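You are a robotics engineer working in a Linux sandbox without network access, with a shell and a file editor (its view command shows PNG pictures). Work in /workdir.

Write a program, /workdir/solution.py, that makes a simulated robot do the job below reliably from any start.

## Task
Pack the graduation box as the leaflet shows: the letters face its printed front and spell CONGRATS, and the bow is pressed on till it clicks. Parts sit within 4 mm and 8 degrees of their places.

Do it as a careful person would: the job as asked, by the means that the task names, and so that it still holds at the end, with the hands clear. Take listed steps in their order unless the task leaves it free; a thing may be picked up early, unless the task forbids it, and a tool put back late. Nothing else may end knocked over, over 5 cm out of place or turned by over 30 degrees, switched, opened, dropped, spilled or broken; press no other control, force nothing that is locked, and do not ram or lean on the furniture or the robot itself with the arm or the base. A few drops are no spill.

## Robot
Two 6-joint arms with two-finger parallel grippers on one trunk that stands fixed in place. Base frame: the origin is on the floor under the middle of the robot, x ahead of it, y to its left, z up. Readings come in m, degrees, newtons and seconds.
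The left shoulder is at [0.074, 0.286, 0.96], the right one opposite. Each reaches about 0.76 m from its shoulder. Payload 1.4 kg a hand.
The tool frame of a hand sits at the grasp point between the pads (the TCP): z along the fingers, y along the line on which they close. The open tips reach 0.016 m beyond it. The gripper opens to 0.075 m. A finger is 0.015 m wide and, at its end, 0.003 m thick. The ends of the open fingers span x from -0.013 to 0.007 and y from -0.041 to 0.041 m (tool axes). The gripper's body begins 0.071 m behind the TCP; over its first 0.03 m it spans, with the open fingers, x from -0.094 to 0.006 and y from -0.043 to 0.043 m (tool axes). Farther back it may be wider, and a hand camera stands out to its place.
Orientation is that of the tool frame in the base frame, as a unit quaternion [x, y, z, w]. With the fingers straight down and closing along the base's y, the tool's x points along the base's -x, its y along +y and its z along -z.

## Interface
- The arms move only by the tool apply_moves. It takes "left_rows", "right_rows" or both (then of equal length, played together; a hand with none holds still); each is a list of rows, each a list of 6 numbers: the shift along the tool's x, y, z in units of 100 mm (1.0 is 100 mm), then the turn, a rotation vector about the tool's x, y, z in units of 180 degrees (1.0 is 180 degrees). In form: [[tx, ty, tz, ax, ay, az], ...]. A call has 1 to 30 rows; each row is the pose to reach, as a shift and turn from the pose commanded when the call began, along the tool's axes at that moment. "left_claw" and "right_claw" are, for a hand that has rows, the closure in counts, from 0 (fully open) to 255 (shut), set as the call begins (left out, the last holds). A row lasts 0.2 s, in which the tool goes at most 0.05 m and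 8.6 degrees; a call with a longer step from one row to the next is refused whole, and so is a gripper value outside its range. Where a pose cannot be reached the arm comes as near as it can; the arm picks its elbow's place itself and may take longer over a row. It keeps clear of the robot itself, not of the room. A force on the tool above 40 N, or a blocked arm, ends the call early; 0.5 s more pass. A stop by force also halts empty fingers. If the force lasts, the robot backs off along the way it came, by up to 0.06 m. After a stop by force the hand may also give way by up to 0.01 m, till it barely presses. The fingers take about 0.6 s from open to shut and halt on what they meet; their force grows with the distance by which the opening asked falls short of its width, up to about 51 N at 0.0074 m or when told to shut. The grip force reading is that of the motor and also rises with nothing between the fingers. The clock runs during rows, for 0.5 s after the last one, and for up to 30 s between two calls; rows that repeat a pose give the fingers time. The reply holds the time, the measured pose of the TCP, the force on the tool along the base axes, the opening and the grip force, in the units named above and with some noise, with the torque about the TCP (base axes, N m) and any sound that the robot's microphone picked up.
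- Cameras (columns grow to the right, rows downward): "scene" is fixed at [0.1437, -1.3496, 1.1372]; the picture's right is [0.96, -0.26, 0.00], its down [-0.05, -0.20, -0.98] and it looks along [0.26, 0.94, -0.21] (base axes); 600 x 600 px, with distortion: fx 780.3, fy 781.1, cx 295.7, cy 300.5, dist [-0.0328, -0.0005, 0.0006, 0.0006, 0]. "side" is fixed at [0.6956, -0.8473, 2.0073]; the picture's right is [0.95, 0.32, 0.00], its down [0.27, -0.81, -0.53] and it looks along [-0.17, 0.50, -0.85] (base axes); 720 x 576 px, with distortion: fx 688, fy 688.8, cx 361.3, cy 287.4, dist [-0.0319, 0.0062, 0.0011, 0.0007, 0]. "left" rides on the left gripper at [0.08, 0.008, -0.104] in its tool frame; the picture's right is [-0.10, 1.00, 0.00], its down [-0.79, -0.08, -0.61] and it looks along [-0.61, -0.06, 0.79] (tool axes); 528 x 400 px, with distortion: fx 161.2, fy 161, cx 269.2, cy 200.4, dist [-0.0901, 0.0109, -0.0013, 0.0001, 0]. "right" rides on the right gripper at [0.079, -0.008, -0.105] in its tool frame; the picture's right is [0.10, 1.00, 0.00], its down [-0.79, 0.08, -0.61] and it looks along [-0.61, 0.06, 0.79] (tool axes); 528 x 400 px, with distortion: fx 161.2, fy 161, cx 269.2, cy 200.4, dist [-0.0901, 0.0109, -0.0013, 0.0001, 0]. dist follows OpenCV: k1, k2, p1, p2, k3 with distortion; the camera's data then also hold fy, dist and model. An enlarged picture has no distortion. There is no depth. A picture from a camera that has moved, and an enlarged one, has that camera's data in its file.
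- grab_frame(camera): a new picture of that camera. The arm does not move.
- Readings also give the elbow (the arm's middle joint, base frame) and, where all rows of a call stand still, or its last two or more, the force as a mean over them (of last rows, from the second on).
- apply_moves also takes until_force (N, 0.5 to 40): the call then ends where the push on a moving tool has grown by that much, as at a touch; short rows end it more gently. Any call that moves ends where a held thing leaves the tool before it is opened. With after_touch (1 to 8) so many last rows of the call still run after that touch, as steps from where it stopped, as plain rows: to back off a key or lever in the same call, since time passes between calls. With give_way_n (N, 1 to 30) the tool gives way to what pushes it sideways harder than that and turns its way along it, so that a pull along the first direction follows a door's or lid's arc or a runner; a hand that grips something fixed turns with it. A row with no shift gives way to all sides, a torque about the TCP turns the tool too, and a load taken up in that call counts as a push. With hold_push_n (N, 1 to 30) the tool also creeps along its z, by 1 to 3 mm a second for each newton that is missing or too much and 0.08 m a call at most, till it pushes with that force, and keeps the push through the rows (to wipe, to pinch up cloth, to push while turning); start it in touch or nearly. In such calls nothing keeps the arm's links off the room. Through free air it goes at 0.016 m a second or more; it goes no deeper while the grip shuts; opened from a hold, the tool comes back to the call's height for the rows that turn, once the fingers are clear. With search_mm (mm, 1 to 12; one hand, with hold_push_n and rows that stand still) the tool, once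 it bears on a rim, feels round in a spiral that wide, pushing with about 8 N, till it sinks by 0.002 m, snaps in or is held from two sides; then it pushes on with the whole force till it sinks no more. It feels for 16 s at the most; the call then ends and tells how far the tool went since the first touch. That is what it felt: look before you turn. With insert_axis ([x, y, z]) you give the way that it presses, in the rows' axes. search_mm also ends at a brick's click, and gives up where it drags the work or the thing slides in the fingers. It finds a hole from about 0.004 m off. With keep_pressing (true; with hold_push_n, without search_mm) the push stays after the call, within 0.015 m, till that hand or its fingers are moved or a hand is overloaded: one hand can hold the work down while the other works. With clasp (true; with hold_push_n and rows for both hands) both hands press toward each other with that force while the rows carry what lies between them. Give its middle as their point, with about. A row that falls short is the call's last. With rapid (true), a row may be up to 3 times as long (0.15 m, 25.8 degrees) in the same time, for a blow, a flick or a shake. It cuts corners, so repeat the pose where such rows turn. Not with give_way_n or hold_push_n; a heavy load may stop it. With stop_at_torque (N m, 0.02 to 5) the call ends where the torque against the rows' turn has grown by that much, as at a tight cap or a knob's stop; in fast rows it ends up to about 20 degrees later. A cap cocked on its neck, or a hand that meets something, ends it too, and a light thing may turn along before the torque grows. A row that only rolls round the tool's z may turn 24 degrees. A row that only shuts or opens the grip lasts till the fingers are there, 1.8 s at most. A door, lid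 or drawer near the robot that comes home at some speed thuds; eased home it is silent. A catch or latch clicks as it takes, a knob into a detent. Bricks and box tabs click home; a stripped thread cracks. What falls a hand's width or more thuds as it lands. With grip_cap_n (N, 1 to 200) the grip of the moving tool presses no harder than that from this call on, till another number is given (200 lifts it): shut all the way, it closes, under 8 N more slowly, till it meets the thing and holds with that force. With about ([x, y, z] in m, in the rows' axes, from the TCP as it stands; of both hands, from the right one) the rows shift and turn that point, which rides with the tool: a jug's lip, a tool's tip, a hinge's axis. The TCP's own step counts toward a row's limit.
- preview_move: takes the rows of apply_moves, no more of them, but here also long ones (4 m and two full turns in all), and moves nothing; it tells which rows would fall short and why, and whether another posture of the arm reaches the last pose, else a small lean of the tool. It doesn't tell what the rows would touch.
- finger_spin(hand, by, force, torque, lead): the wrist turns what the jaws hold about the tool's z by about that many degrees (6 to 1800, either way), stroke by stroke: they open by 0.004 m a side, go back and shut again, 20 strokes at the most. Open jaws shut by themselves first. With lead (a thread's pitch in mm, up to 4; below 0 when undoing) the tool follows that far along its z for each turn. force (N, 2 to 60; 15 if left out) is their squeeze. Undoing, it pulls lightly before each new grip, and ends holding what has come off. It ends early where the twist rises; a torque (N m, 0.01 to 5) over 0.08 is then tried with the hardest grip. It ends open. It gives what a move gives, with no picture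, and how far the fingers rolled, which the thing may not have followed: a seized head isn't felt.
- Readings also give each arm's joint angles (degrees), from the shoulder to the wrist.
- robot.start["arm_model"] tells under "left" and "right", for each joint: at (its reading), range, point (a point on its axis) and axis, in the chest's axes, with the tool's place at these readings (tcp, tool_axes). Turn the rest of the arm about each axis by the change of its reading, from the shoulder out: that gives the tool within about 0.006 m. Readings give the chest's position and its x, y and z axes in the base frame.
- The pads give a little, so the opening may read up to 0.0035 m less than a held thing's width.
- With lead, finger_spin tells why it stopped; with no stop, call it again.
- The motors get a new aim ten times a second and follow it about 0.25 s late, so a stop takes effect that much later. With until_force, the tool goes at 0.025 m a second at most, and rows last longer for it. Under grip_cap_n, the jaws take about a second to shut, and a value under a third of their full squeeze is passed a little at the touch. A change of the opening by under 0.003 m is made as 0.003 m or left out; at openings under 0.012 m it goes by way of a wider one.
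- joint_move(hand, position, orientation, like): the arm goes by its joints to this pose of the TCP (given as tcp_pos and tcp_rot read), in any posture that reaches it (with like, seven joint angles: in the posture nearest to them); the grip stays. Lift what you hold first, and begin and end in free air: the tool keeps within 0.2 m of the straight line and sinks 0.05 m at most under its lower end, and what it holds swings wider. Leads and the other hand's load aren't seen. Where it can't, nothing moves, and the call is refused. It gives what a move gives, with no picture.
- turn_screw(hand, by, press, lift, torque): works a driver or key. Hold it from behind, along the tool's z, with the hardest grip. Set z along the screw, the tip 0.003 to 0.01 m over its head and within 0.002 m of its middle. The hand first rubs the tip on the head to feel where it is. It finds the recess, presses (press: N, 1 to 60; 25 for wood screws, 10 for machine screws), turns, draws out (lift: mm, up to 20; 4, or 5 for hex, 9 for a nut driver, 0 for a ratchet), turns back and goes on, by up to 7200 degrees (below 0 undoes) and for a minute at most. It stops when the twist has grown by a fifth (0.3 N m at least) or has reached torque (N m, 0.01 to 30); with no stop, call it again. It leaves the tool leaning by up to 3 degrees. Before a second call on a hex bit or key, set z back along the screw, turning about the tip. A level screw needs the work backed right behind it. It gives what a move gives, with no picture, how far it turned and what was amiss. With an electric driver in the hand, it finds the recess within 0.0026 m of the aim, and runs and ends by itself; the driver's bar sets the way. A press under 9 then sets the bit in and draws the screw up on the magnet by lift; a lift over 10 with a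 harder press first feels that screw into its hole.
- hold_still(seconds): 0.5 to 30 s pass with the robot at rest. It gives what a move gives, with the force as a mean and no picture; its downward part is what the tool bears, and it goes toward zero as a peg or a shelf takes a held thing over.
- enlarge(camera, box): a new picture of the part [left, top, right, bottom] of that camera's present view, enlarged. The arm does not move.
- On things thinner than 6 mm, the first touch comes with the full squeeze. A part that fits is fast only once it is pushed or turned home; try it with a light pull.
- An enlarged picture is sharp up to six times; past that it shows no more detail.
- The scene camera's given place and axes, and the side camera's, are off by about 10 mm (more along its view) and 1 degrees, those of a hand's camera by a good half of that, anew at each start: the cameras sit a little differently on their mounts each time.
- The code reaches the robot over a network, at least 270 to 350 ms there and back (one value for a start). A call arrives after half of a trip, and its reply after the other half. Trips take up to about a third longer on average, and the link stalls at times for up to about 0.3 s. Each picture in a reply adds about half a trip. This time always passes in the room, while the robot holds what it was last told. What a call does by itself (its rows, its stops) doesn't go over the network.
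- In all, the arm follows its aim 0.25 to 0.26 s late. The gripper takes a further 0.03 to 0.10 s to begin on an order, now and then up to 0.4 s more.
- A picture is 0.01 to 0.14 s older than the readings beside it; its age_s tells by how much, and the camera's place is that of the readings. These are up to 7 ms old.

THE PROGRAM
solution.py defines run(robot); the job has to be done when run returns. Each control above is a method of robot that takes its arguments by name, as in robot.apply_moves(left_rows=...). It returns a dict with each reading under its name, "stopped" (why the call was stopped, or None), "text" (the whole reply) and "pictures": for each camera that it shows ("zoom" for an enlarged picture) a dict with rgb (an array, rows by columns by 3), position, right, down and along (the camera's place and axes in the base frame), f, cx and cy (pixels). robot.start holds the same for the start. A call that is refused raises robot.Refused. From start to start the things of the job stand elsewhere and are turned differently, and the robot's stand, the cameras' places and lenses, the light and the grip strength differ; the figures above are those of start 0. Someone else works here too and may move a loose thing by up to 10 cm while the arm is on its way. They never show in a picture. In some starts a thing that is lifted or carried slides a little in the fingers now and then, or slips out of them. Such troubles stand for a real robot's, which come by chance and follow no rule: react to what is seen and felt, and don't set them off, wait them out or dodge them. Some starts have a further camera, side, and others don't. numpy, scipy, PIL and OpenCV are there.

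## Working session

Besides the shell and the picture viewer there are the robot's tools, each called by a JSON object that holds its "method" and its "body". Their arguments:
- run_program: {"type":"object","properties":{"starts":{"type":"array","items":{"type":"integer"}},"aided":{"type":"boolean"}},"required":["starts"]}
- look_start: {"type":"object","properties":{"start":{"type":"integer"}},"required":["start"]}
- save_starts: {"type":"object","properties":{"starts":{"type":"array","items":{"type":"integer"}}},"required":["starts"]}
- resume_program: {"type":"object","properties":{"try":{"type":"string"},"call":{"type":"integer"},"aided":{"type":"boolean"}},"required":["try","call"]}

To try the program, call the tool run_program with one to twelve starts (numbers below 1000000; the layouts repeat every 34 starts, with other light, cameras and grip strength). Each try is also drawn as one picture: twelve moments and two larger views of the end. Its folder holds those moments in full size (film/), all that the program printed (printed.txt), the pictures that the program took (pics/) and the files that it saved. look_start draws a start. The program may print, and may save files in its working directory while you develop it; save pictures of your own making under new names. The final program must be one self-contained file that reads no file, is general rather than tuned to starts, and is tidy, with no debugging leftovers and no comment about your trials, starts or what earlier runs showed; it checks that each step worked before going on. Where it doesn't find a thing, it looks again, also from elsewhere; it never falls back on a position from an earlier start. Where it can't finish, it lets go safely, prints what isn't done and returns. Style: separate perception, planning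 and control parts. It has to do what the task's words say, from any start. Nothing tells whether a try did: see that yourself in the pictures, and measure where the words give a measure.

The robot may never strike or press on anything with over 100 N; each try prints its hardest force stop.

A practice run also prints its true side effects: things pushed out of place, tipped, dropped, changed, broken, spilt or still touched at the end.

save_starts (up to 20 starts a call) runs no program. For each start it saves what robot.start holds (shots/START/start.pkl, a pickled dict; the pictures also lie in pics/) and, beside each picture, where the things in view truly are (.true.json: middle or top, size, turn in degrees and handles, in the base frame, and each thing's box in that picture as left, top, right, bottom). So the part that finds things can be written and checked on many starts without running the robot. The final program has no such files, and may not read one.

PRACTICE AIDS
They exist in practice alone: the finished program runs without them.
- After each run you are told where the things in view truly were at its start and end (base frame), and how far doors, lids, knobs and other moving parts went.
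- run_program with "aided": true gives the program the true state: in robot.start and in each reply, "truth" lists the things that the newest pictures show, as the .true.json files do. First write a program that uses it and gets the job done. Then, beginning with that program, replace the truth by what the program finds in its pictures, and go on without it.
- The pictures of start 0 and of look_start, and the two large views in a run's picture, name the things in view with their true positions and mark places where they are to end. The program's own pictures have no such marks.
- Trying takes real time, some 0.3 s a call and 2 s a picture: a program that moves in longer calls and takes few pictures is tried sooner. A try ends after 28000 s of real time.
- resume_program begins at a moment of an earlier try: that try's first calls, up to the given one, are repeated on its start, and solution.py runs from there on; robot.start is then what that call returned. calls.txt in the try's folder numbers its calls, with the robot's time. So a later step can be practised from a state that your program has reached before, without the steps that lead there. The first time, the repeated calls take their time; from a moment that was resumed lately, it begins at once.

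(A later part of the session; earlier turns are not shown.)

```bash
cd /workdir && ls && wc -l src/* && cat src/70_job.py
```

```text
__pycache__
build.sh
dev
keep
pics
runs
shots
solution.py
src
start0
   142 src/10_geometry.py
   136 src/20_robot.py
   351 src/25_shapes.py
   302 src/30_vision.py
   107 src/40_calibration.py
   201 src/45_survey.py
    53 src/50_planning.py
   291 src/55_moves.py
   161 src/60_control.py
   202 src/65_hand.py
   197 src/70_job.py
  2143 total


# ======================================================================================
# The job
# ======================================================================================

class Job:
    def __init__(self, robot):
        self.robot, self.active, self.seats, self.cakes = robot, None, {}, []
        self.arms = {side: Arm(robot, side) for side in ("left", "right")}
        self.eyes = {side: Eye(robot, arm) for side, arm in self.arms.items()}

    def park(self, arm):
        arm.travel(radial_pose(arm.model, *PARKING), **arm.jaws(FULL_GAP))

    def calibrate(self):
        for arm in self.arms.values():
            self.park(arm)
        calibration = Calibration({side: arm.model for side, arm in self.arms.items()}, self.arms["left"].model.base[2] - 0.22)
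        self.views, box_views = [], []
        for side, arm in self.arms.items():
            eye = self.eyes[side]
            for x, y in FIRST_LOOKS:
                arm.travel(overview_pose(arm.model, origin(calibration.box) + [x, y, 0]))
                if calibration.sight(side, eye.look()):
                    break
            else:
                raise Trouble("the box was not found")
            target, fingers = origin(calibration.box), []
            for index, pose in enumerate(viewing_poses(arm.model, target, target[2], 11)):
                arm.travel(pose, **arm.jaws((FULL_GAP, 0.03, 0.05)[index % 3]))
                view = eye.look_at(carry(calibration.box, rectangle(0.18, 0.12, 0)))
                if calibration.sight(side, view):
                    box_views.append(view)
                if index % 2:
                    fingers.append(eye.look(Eye.FINGERS))
            calibration.sight_fingers(side, fingers)
            arm.anchor()
            for x, y in SURVEY[side]:
                spot = np.array([target[0] + x, y, target[2]])
                arm.travel(overview_pose(arm.model, spot), **arm.jaws(FULL_GAP))
                self.views.append(eye.look_at(spot + circle(0.23, 0)))
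            self.park(arm)
        self.calibration = calibration
        for view in self.views + box_views:
            view.locate()
        box, shape = calibration.box, Box(calibration.scale)
        box = max((box, box @ turn(Z, np.pi)), key=lambda pose: np.median(shape.print_seen(box_views, pose) or [0.04]))
        self.scene = Scene(self.views, box, calibration.scale, self.robot.start["chest position"])
        self.planner = Planner(self.scene, calibration.models)
        self.hands = {side: Hand(self.arms[side], self.eyes[side], self.planner) for side in self.arms}

    def hand(self, side):
        """That hand, once the other has made room."""
        if self.active not in (None, side):
            self.hands[self.active].park()
        self.active = side
        return self.hands[side]

    def seat(self, base, x, y, z, depth):
        unit = base.shape.unit
        return Seat(base, np.array([x, y, z]) * unit, depth * unit, self.scene.box)

    def persist(self, step, *arguments):
        """Repeats a step till it says that it is done, looking again for whatever it has lost."""
        troubles = []
        for _ in range(10):
            try:
                while troubles:
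                    self.mend(troubles.pop())
                if step(*arguments):
                    return
            except (Lost, Stopped) as trouble:
                troubles.append(trouble)
        raise Trouble("a step kept failing")

    def mend(self, trouble):
        if isinstance(trouble, Stopped):
            self.hands[self.active].recover()
        else:
            note("lost", trouble.thing, None, None)
            free = [side for side, hand in self.hands.items() if not hand.load]
            self.hand(min(free, key=lambda side: length(self.arms[side].model.base - trouble.thing.middle))).search(trouble.thing)

    def transfer(self, thing, move, seat):
        hand = self.hand(move.side)
        note("move", thing, move, None)
        hand.take(thing, move.grasp)
        hand.rise()
        self.unload(hand, seat)

    def unload(self, hand, seat):
        """Puts the hand's load into the seat or, failing that, on the table."""
        if not hand.put(seat) and not any(hand.put(Seat.on_table(place)) for place in self.planner.free_places(hand.load)):
            raise Trouble(f"the {hand.load.name} could not be put down")

    def bring(self, thing, seat):
        """One move towards having the thing in its seat. Returns whether it is there."""
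        for side, hand in self.hands.items():
            if hand.load:
                self.unload(self.hand(side), seat)
        if seat.holds(thing):
            return True
        move = self.planner.transfer(thing, seat.pose)
        place, first, cost = self.planner.stopover(thing, seat.pose) if move.cost > 10 else (None, None, np.inf)
        if thing is self.scene.insert and min(cost, move.cost) > 16:
            side, path, end = self.planner.tow(thing, seat.pose)
            self.hand(side).tow(thing, path, end)
        elif cost + 2 < move.cost:
            self.transfer(thing, first, Seat.on_table(place))
        elif np.isfinite(move.cost):
            self.transfer(thing, move, seat)
        else:
            raise Trouble(f"the {thing.name} is out of reach")
        note("result", thing, seat, None)
        return seat.holds(thing)

    def draw_box(self, goal):
        """One move towards having the box at the goal. Returns whether it is there."""
        box = self.scene.box
        if apart(box.pose, goal) < 0.015 and abs(wrap(heading(box.pose) - heading(goal))) < 6 * DEG:
            return True
        for thing in self.planner.in_the_way(box, goal):
            place, move, _ = self.planner.stopover(thing, None, self.planner.swept(box, goal))
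            if not move:
                raise Trouble(f"the {thing.name} is in the way")
            self.transfer(thing, move, Seat.on_table(place))
        move = self.planner.drag(box, goal)
        note("move", box, move, None)
        if not np.isfinite(move.cost):
            raise Trouble("the box is out of reach")
        self.hand(move.side).drag(box, move.grasp, inverse(box.pose) @ goal)
        return False

    def place(self, thing, seat):
        self.persist(self.bring, thing, seat)
        self.seats[thing] = seat

    def crooked_letters(self):
        """Looks over the filled box. Returns the picks that stand badly, each with its place."""
        box, hand, crooked = self.scene.box, self.hands[self.active], []
        hand.look_over(origin(box.pose), 0.28)
        hand.locate(box, 14 * MM)
        for (x, y), cake, pick in zip(SLOTS, self.cakes, self.scene.picks):
            view = hand.look_at(cake, pick)
            hand.locate(cake, 6 * MM, view, rise=0.1 * MM)
            hand.locate(pick, 5 * MM, view, rise=0.1 * MM)
            place = self.seat(box, x, y, Box.FLOOR + Cake.HOLE_FLOOR, 0).pose
            middle = origin(cake.pose) + (origin(pick.pose) - origin(cake.pose)) * Pick.HALF_WAY
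            note("stand", pick, place, middle)
            if length((middle - origin(place))[:2]) > 3.2 * MM or abs(wrap(heading(pick.pose) - heading(place), np.pi)) > 4 * DEG:
                crooked.append((pick, place))
        return crooked

    def straighten_letters(self):
        for _ in range(2):
            crooked = self.crooked_letters()
            for pick, place in crooked:
                goal = alike(upright(*origin(place)[:2], pick.pose[2, 3], heading(place)), pick.pose)
                move = self.planner.drag(pick, goal)
                note("move", pick, move, None)
                if np.isfinite(move.cost):
                    self.hand(move.side).drag(pick, move.grasp, inverse(pick.pose) @ goal)
            if not crooked:
                break
        return True

    def fasten(self, bow, seat):
        """One try at having the bow clicked home. Returns whether it is."""
        if not any(arm.clicked for arm in self.arms.values()):
            self.place(bow, seat)
        if not any(arm.clicked for arm in self.arms.values()):
            side, target = self.planner.pressing(bow)
            self.hand(side).press(bow, target)
        return any(arm.clicked for arm in self.arms.values())

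    def pack(self):
        scene, box, cakes = self.scene, self.scene.box, self.cakes
        if not self.seats:
            self.persist(self.draw_box, self.planner.packing_places()[0][0])
            self.place(scene.insert, self.seat(box, 0, 0, Box.FLOOR, 20))
        for (x, y), flavour in list(zip(SLOTS, FLAVOURS))[len([c for c in cakes if c in self.seats]):]:
            seat = self.seat(box, x, y, Box.FLOOR, 13)
            choice = [cake for cake in scene.cakes if cake.name.startswith(flavour) and cake not in cakes]
            cake = min(choice, key=lambda cake: 0 if seat.holds(cake) else self.planner.transfer(cake, seat.pose).cost)
            self.place(cake, seat)
            cakes.append(cake)
        for pick, cake in zip(scene.picks, cakes):
            if pick not in self.seats:
                self.place(pick, self.seat(cake, 0, 0, Cake.HOLE_FLOOR, 20))
        if box.shape.colour != "dark":
            self.persist(self.straighten_letters)
        box.shape.veil()
        if scene.lid not in self.seats:
            self.place(scene.lid, self.seat(box, 0, 0, Box.LEDGE, 20))
        self.persist(self.fasten, scene.bow, self.seat(scene.lid, 0, 0, Lid.TOP + 2, 14))
        self.hands[self.active].park()
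```

```bash
cd /workdir && cat src/65_hand.py src/60_control.py
```

```text
class Hand:
    """Takes things and puts them down with one arm, guided by its camera."""

    def __init__(self, arm, eye, planner):
        self.arm, self.eye, self.planner, self.scene = arm, eye, planner, planner.scene
        self.load = self.hold = self.usual_hold = None

    def moved(self, stopped=None):
        thing = self.load
        if thing:
            thing.pose = self.arm.pose @ self.hold
            if self.arm.gap < 0.2 * thing.shape.grip.width * MM:
                self.lose_load()
        if stopped:
            raise Stopped(stopped)

    def lose_load(self):
        thing, self.load, self.arm.weight = self.load, None, 0.0
        raise Lost(thing)

    def recover(self):
        """Gets clear after a stop and makes sure of the load."""
        self.rise(0.015)
        if self.load:
            self.check_hold()

    def glide(self, poses, stride=0.03, **options):
        self.moved(self.arm.glide(poses, stride, **options))

    def straight(self, pose, stride=0.008, **options):
        self.glide(blend(self.arm.pose, pose), stride, **options)

    def rise(self, height=HOVER):
        self.straight(shift(z=height) @ self.arm.pose, 0.01)

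    def go_above(self, pose, **options):
        """Goes up and across to a place over the pose."""
        up, across = route(self.scene, self.arm.model, self.arm.pose, pose, self.arm.gap, self.load)
        if up[-1, 2, 3] > up[0, 2, 3] + 5 * MM:
            self.glide(up, 0.02)
        self.glide(across, **options)

    def park(self):
        self.go_above(radial_pose(self.arm.model, *PARKING))
        self.arm.anchor()

    def look_at(self, *things, margin=0.015):
        corners = np.concatenate([carry(thing.pose, thing.shape.corners) for thing in things])
        return self.eye.look_at(corners + margin * unit_length(corners - corners.mean(0)))

    def locate(self, thing, reach, view=None, **limits):
        view = view or self.look_at(thing, margin=0.01 + reach)
        fit = self.scene.measure(thing, [view], reach, **limits)
        note("locate", thing, [view], fit)
        if fit.points < 30:
            return
        if fit.support < thing.shape.least_support or apart(fit.pose, thing.pose) > 2 * reach:
            raise Lost(thing)
        if fit.support > thing.shape.usable_support:
            self.scene.move(thing, thing.shape.levelled(fit.pose))

    def look_over(self, spot, distance):
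        self.go_above(overview_pose(self.arm.model, spot, distance), **self.arm.jaws(FULL_GAP))

    def search(self, thing):
        """Looks for a thing round its last place, from one spot after another."""
        views = []
        for x, y in SEARCH:
            spot = np.r_[origin(thing.pose)[:2] + [x, y], self.scene.table]
            self.look_over(spot, 0.32)
            views.append(self.eye.look_at(spot + circle(0.12 + thing.shape.radius, 0)))
            if self.scene.find_again(thing, views):
                return
        raise Trouble(f"the {thing.name} was not found again")

    def track(self, thing, target, reach):
        """Looks at the thing. Returns the hand's target, moved as the thing turned out to have moved."""
        before = thing.pose
        self.locate(thing, reach)
        is_round = thing.shape.symmetry > 2
        return (shift(*origin(thing.pose) - origin(before)) if is_round else thing.pose @ inverse(before)) @ target

    def reach_for(self, thing, target, gap):
        """Comes down to a target at the thing, looking at the thing on the way. Returns the target as last seen."""
        self.go_above(shift(z=HOVER) @ target, **self.arm.jaws(gap))
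        target = self.track(thing, target, 14 * MM)
        self.straight(shift(z=HOVER) @ target, 0.015)
        target = self.track(thing, target, 8 * MM)
        self.straight(shift(z=0.4 * HOVER) @ target)
        self.straight(target)
        note("down", thing, target, self.arm)
        self.arm.rest()
        return self.track(thing, target, 6 * MM)

    def take(self, thing, grasp):
        arm = self.arm
        target = self.reach_for(thing, thing.pose @ grasp, opening(thing.shape))
        arm.grip(thing.shape.grip.force, closure(thing.shape))
        note("gripped", thing, target, arm)
        centring = shift(y=-carry(inverse(arm.pose) @ target, PAD)[1])
        self.load, self.hold = thing, centring @ inverse(arm.pose) @ thing.pose
        self.usual_hold = self.hold
        self.moved()
        thing.base, arm.weight = None, thing.shape.grip.weight

    def check_hold(self):
        thing = self.load
        view = self.look_at(thing, margin=0.02)
        thing.pose = view.hand @ self.usual_hold
        fit, has_slid = self.scene.measure_held(thing, view)
        note("hold", thing, [view], fit)
        if fit.support < 0.55 and self.arm.reply[self.arm.side + "_gripper_force"] < 1:
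            self.lose_load()
        if fit.support > 0.8 * thing.shape.least_support:
            self.hold = inverse(view.hand) @ fit.pose
            if has_slid:
                self.usual_hold = self.hold
        self.moved()

    def line_up(self, seat):
        """Brings the load just above its seat. Returns its attitude there, or None if the arm cannot give it one."""
        thing, attitude = self.load, None
        for attempt in range(5):
            if attempt < 2:
                attitude = self.planner.attitude(self.arm.side, thing, self.hold, seat.pose)
                if attitude is None:
                    return None
            over = shift(z=seat.depth + 6 * MM)
            if attempt == 0:
                self.go_above(shift(z=0.02) @ over @ seat.pose @ attitude @ inverse(self.hold))
            else:
                if attempt > 1:
                    self.straight(shift(z=0.02) @ over @ seat.pose @ attitude @ inverse(self.hold))
                self.straight(over @ seat.pose @ attitude @ inverse(self.hold))
                note("hover", thing, over @ seat.pose @ attitude @ inverse(self.hold), self.arm)
                self.arm.rest()
            self.check_hold()
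            if seat.base.shape:
                self.locate(seat.base, 6 * MM if attempt else 14 * MM)
            rim = thing.shape.footprint * thing.shape.snug
            miss = carry(thing.pose, rim) - carry(over @ seat.pose @ attitude, rim)
            note("miss", thing, miss, None)
            if attempt and (length(miss[:, :2]).max() < 2.2 * MM or not seat.base.shape):
                break
        return attitude

    def put(self, seat):
        """Sets the load into its seat. Returns whether it went in."""
        thing = self.load
        for _ in range(3):
            attitude = self.line_up(seat)
            if attitude is None:
                break
            self.straight(seat.pose @ attitude @ inverse(self.hold), free=False)
            note("seated", thing, seat.pose @ attitude @ inverse(self.hold), self.arm)
            self.arm.rest()
            self.check_hold()
            if thing.pose[2, 3] - seat.pose[2, 3] < 0.45 * seat.depth and lean(thing.pose) < 12 * DEG:
                self.release(seat.pose[2, 3], seat.base if seat.base.shape else None)
                if thing.base and not seat.holds(thing):
                    self.locate(thing.base, 8 * MM)
                    self.locate(thing, 7 * MM)
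                return True
            self.rise(0.02)
        return False

    def release(self, level, base=None):
        thing = self.load
        if self.arm.weight:
            self.arm.bear(0)
        self.arm.open_to(letting_go(thing.shape))
        self.load, thing.level, thing.base = None, level, base
        thing.pose = upright(*origin(thing.pose)[:2], level, heading(thing.pose))
        self.rise()
        self.locate(thing, 7 * MM)

    def press(self, thing, target):
        """Presses on the thing with shut fingers, harder and harder till it clicks."""
        self.reach_for(thing, target, 0)
        for force in PRESSING_FORCES:
            self.moved(self.arm.bear(-force, 3))
            if self.arm.clicked:
                break
        self.moved(self.arm.bear(0, 3))
        self.rise()
        self.locate(thing, 7 * MM)

    def drag(self, thing, grasp, step):
        base = thing.base
        self.take(thing, grasp)
        self.glide(slide(thing.pose, thing.pose @ step, 12) @ inverse(self.hold), 0.01, free=False)
        self.arm.rest()
        self.release(thing.level, base)

    def tow(self, thing, path, end):
        self.glide(self.reach_for(thing, path[0], 0) @ inverse(path[0]) @ path, 0.008, free=False)
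        thing.pose = end
        self.straight(shift(*0.01 * unit_length(origin(path[0]) - origin(path[-1]))) @ self.arm.pose)
        self.rise()
        self.search(thing)


# ======================================================================================
# Control
# ======================================================================================

class Friction:
    """How far a joint's command has to run ahead of the joint, refined from every free move."""

    def __init__(self):
        self.learned = np.zeros((2, 6))
        self.count = np.zeros((2, 6))

    @staticmethod
    def lag(joints, direction):
        band = np.array([0.3, 0.45 + 0.12 * abs(gravity_load(joints)[0]), 1.1, 1.3, 1.05, 1.05]) * DEG
        return np.array([0, -0.3, -0.3, 0, 0, 0]) * DEG + direction * band

    def lead(self, joints, direction):
        back, forth = self.learned
        return self.lag(joints, direction) + (forth + back) / 2 + direction * (forth - back) / 2

    def learn(self, direction, miss):
        for joint in np.flatnonzero(direction):
            index = (int(direction[joint] > 0), joint)
            self.count[index] += 1
            self.learned[index] += np.clip(miss[joint], -DEG, DEG) * max(1 / (self.count[index] + 1), 0.15)


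class Arm:
    """Moves one arm along paths of joint angles and works its gripper."""

    EASING = np.array([0, 0.6, 0.7, 0.6, 0, 0])
    STIFFNESS = np.array([80, 80, 80, 10, 10, 10])

    def __init__(self, robot, side):
        self.robot, self.side = robot, side
        self.model = Kinematics(side, robot.start["chest position"])
        self.friction, self.sounds = Friction(), ""
        self.note(robot.start)
        self.command, self.lag, self.weight = self.motors.copy(), np.zeros(6), 0.0

    def note(self, reply):
        self.reply = reply
        self.reading = shift(*reply[self.side + "_tcp_pos"])
        self.reading[:3, :3] = Rotation.from_quat(reply[self.side + "_tcp_rot"]).as_matrix()
        self.motors = self.model.backward(self.reading)
        self.gap = reply[self.side + "_finger_gap"]
        self.sounds += str(reply.get("heard") or "")

    @property
    def clicked(self):
        """Whether a click was heard since the last grip."""
        return "snap" in self.sounds or "click" in self.sounds

    @property
    def joints(self):
        return self.motors + self.model.play(self.lag)

    @property
    def pose(self):
        return self.model.hand(self.joints)

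    def strides(self, first, second, metres, angle):
        """How many steps of that size lie between two sets of joint angles."""
        poses = self.model.forward(np.linspace(first, second, 9))
        steps = unscrew(inverse(poses[:-1]) @ poses[1:])
        return 8 * max(length(steps[:, :3]).max() / metres, length(steps[:, 3:]).max() / angle)

    def send(self, commands, **options):
        """Plays joint commands as rows. Returns why the robot stopped early, if it did."""
        rows = [self.command]
        for command in commands:
            count = int(self.strides(rows[-1], command, 0.046, 8 * DEG)) + 1
            rows += list(np.linspace(rows[-1], command, count + 1)[1:])
        for start in range(1, len(rows), 30):
            chunk = np.array(rows[start:start + 30])
            steps = unscrew(inverse(self.model.forward(self.command)) @ self.model.forward(chunk))
            options[self.side + "_rows"] = (steps / ([0.1] * 3 + [np.pi] * 3)).tolist()
            self.note(self.robot.apply_moves(**options))
            if self.reply["stopped"]:
                self.lag = self.friction.lag(self.motors, 0)
                self.command, self.weight = self.motors + self.lag, 0.0
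                return self.reply["stopped"]
            self.command = chunk[-1]
        return None

    def anchor(self):
        """States the present command outright: rows are relative, and their rounding adds up."""
        pose = self.model.forward(self.command)
        try:
            self.note(self.robot.joint_move(hand=self.side, position=origin(pose).tolist(),
                                            orientation=Rotation.from_matrix(pose[:3, :3]).as_quat().tolist(),
                                            like=np.insert(self.command / DEG, 2, 0).tolist()))
        except self.robot.Refused:
            pass

    def follow(self, path, free=True, **options):
        """Drives the joints through the path, each command leading its joint by the friction."""
        easing = self.EASING * (self.friction.lag(self.joints, 0) - self.lag)
        commands, previous = [], self.joints
        direction, run = np.zeros(6), np.zeros(6)
        for joints in path:
            step = joints - previous
            moving = np.abs(step) > 1e-5
            run = np.where(moving & (np.sign(step) != direction), 0, run) + np.abs(step)
            direction = np.where(moving, np.sign(step), direction)
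            lag = np.where(direction, self.friction.lag(joints, direction), self.lag + easing)
            leading = joints - self.model.play(lag) + self.friction.lead(joints, direction)
            if self.weight:
                leading -= self.weight * self.sag(joints)
            commands.append(np.where(direction, leading, self.command + easing))
            previous = joints
        self.lag = lag
        stopped = self.send(commands + commands[-1:], **options)
        if free and not stopped:
            self.friction.learn(direction * (run > 1.5 * DEG), path[-1] - self.joints)
        return stopped

    def paced(self, waypoints, stride):
        """Rows from here through the joint angles that start and end gently."""
        waypoints = np.r_[[self.joints], np.clip(bent(np.array(waypoints), JOINT_LOW[2]), JOINT_LOW - 2 * DEG, JOINT_HIGH + 2 * DEG)]
        ends = np.cumsum([0] + [self.strides(a, b, stride, 6 * DEG) for a, b in zip(waypoints, waypoints[1:])])
        share = np.linspace(0, 1, int(1.4 * ends[-1]) + 3)[1:]
        share -= 0.7 * np.sin(2 * np.pi * share) / (2 * np.pi)
        return np.array([np.interp(share * ends[-1], ends, angles) for angles in waypoints.T]).T

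    def travel(self, pose, stride=0.035, **options):
        return self.follow(self.paced([self.model.joints(pose)], stride), **options)

    def glide(self, poses, stride, **options):
        """Follows the poses, of which the first is about the present one."""
        joints = self.model.joints(poses)
        joints += (self.joints - joints[0]) * np.linspace(1, 0, len(joints))[:, None]
        return self.follow(self.paced(joints[1:], stride), **options)

    def rest(self):
        """Takes the lead off the joints, which would otherwise creep on."""
        self.follow([self.joints], free=False)

    def sag(self, joints):
        """How far each joint gives way to one newton of weight at the fingertips."""
        return -self.model.jacobian(joints, TIP)[2] / self.STIFFNESS

    def bear(self, weight, rows=1):
        """Sets the commands against a weight in the hand. A negative one makes it press straight down."""
        last = self.command - (weight - self.weight) * self.sag(self.joints)
        self.weight = weight
        return self.send(list(np.linspace(self.command, last, rows + 1)[1:]) + [last] * 2)

    def jaws(self, gap):
        return {self.side + "_claw": int(np.clip(round(255 * (1 - gap / FULL_GAP)), 0, 255))}

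    def open_to(self, gap):
        self.send([self.command] * 2, **self.jaws(gap))

    def grip(self, force, gap):
        self.sounds = ""
        self.send([self.command] * 2, grip_cap_n=force, **self.jaws(gap))
        if gap:
            self.send([self.command] * 4)
```

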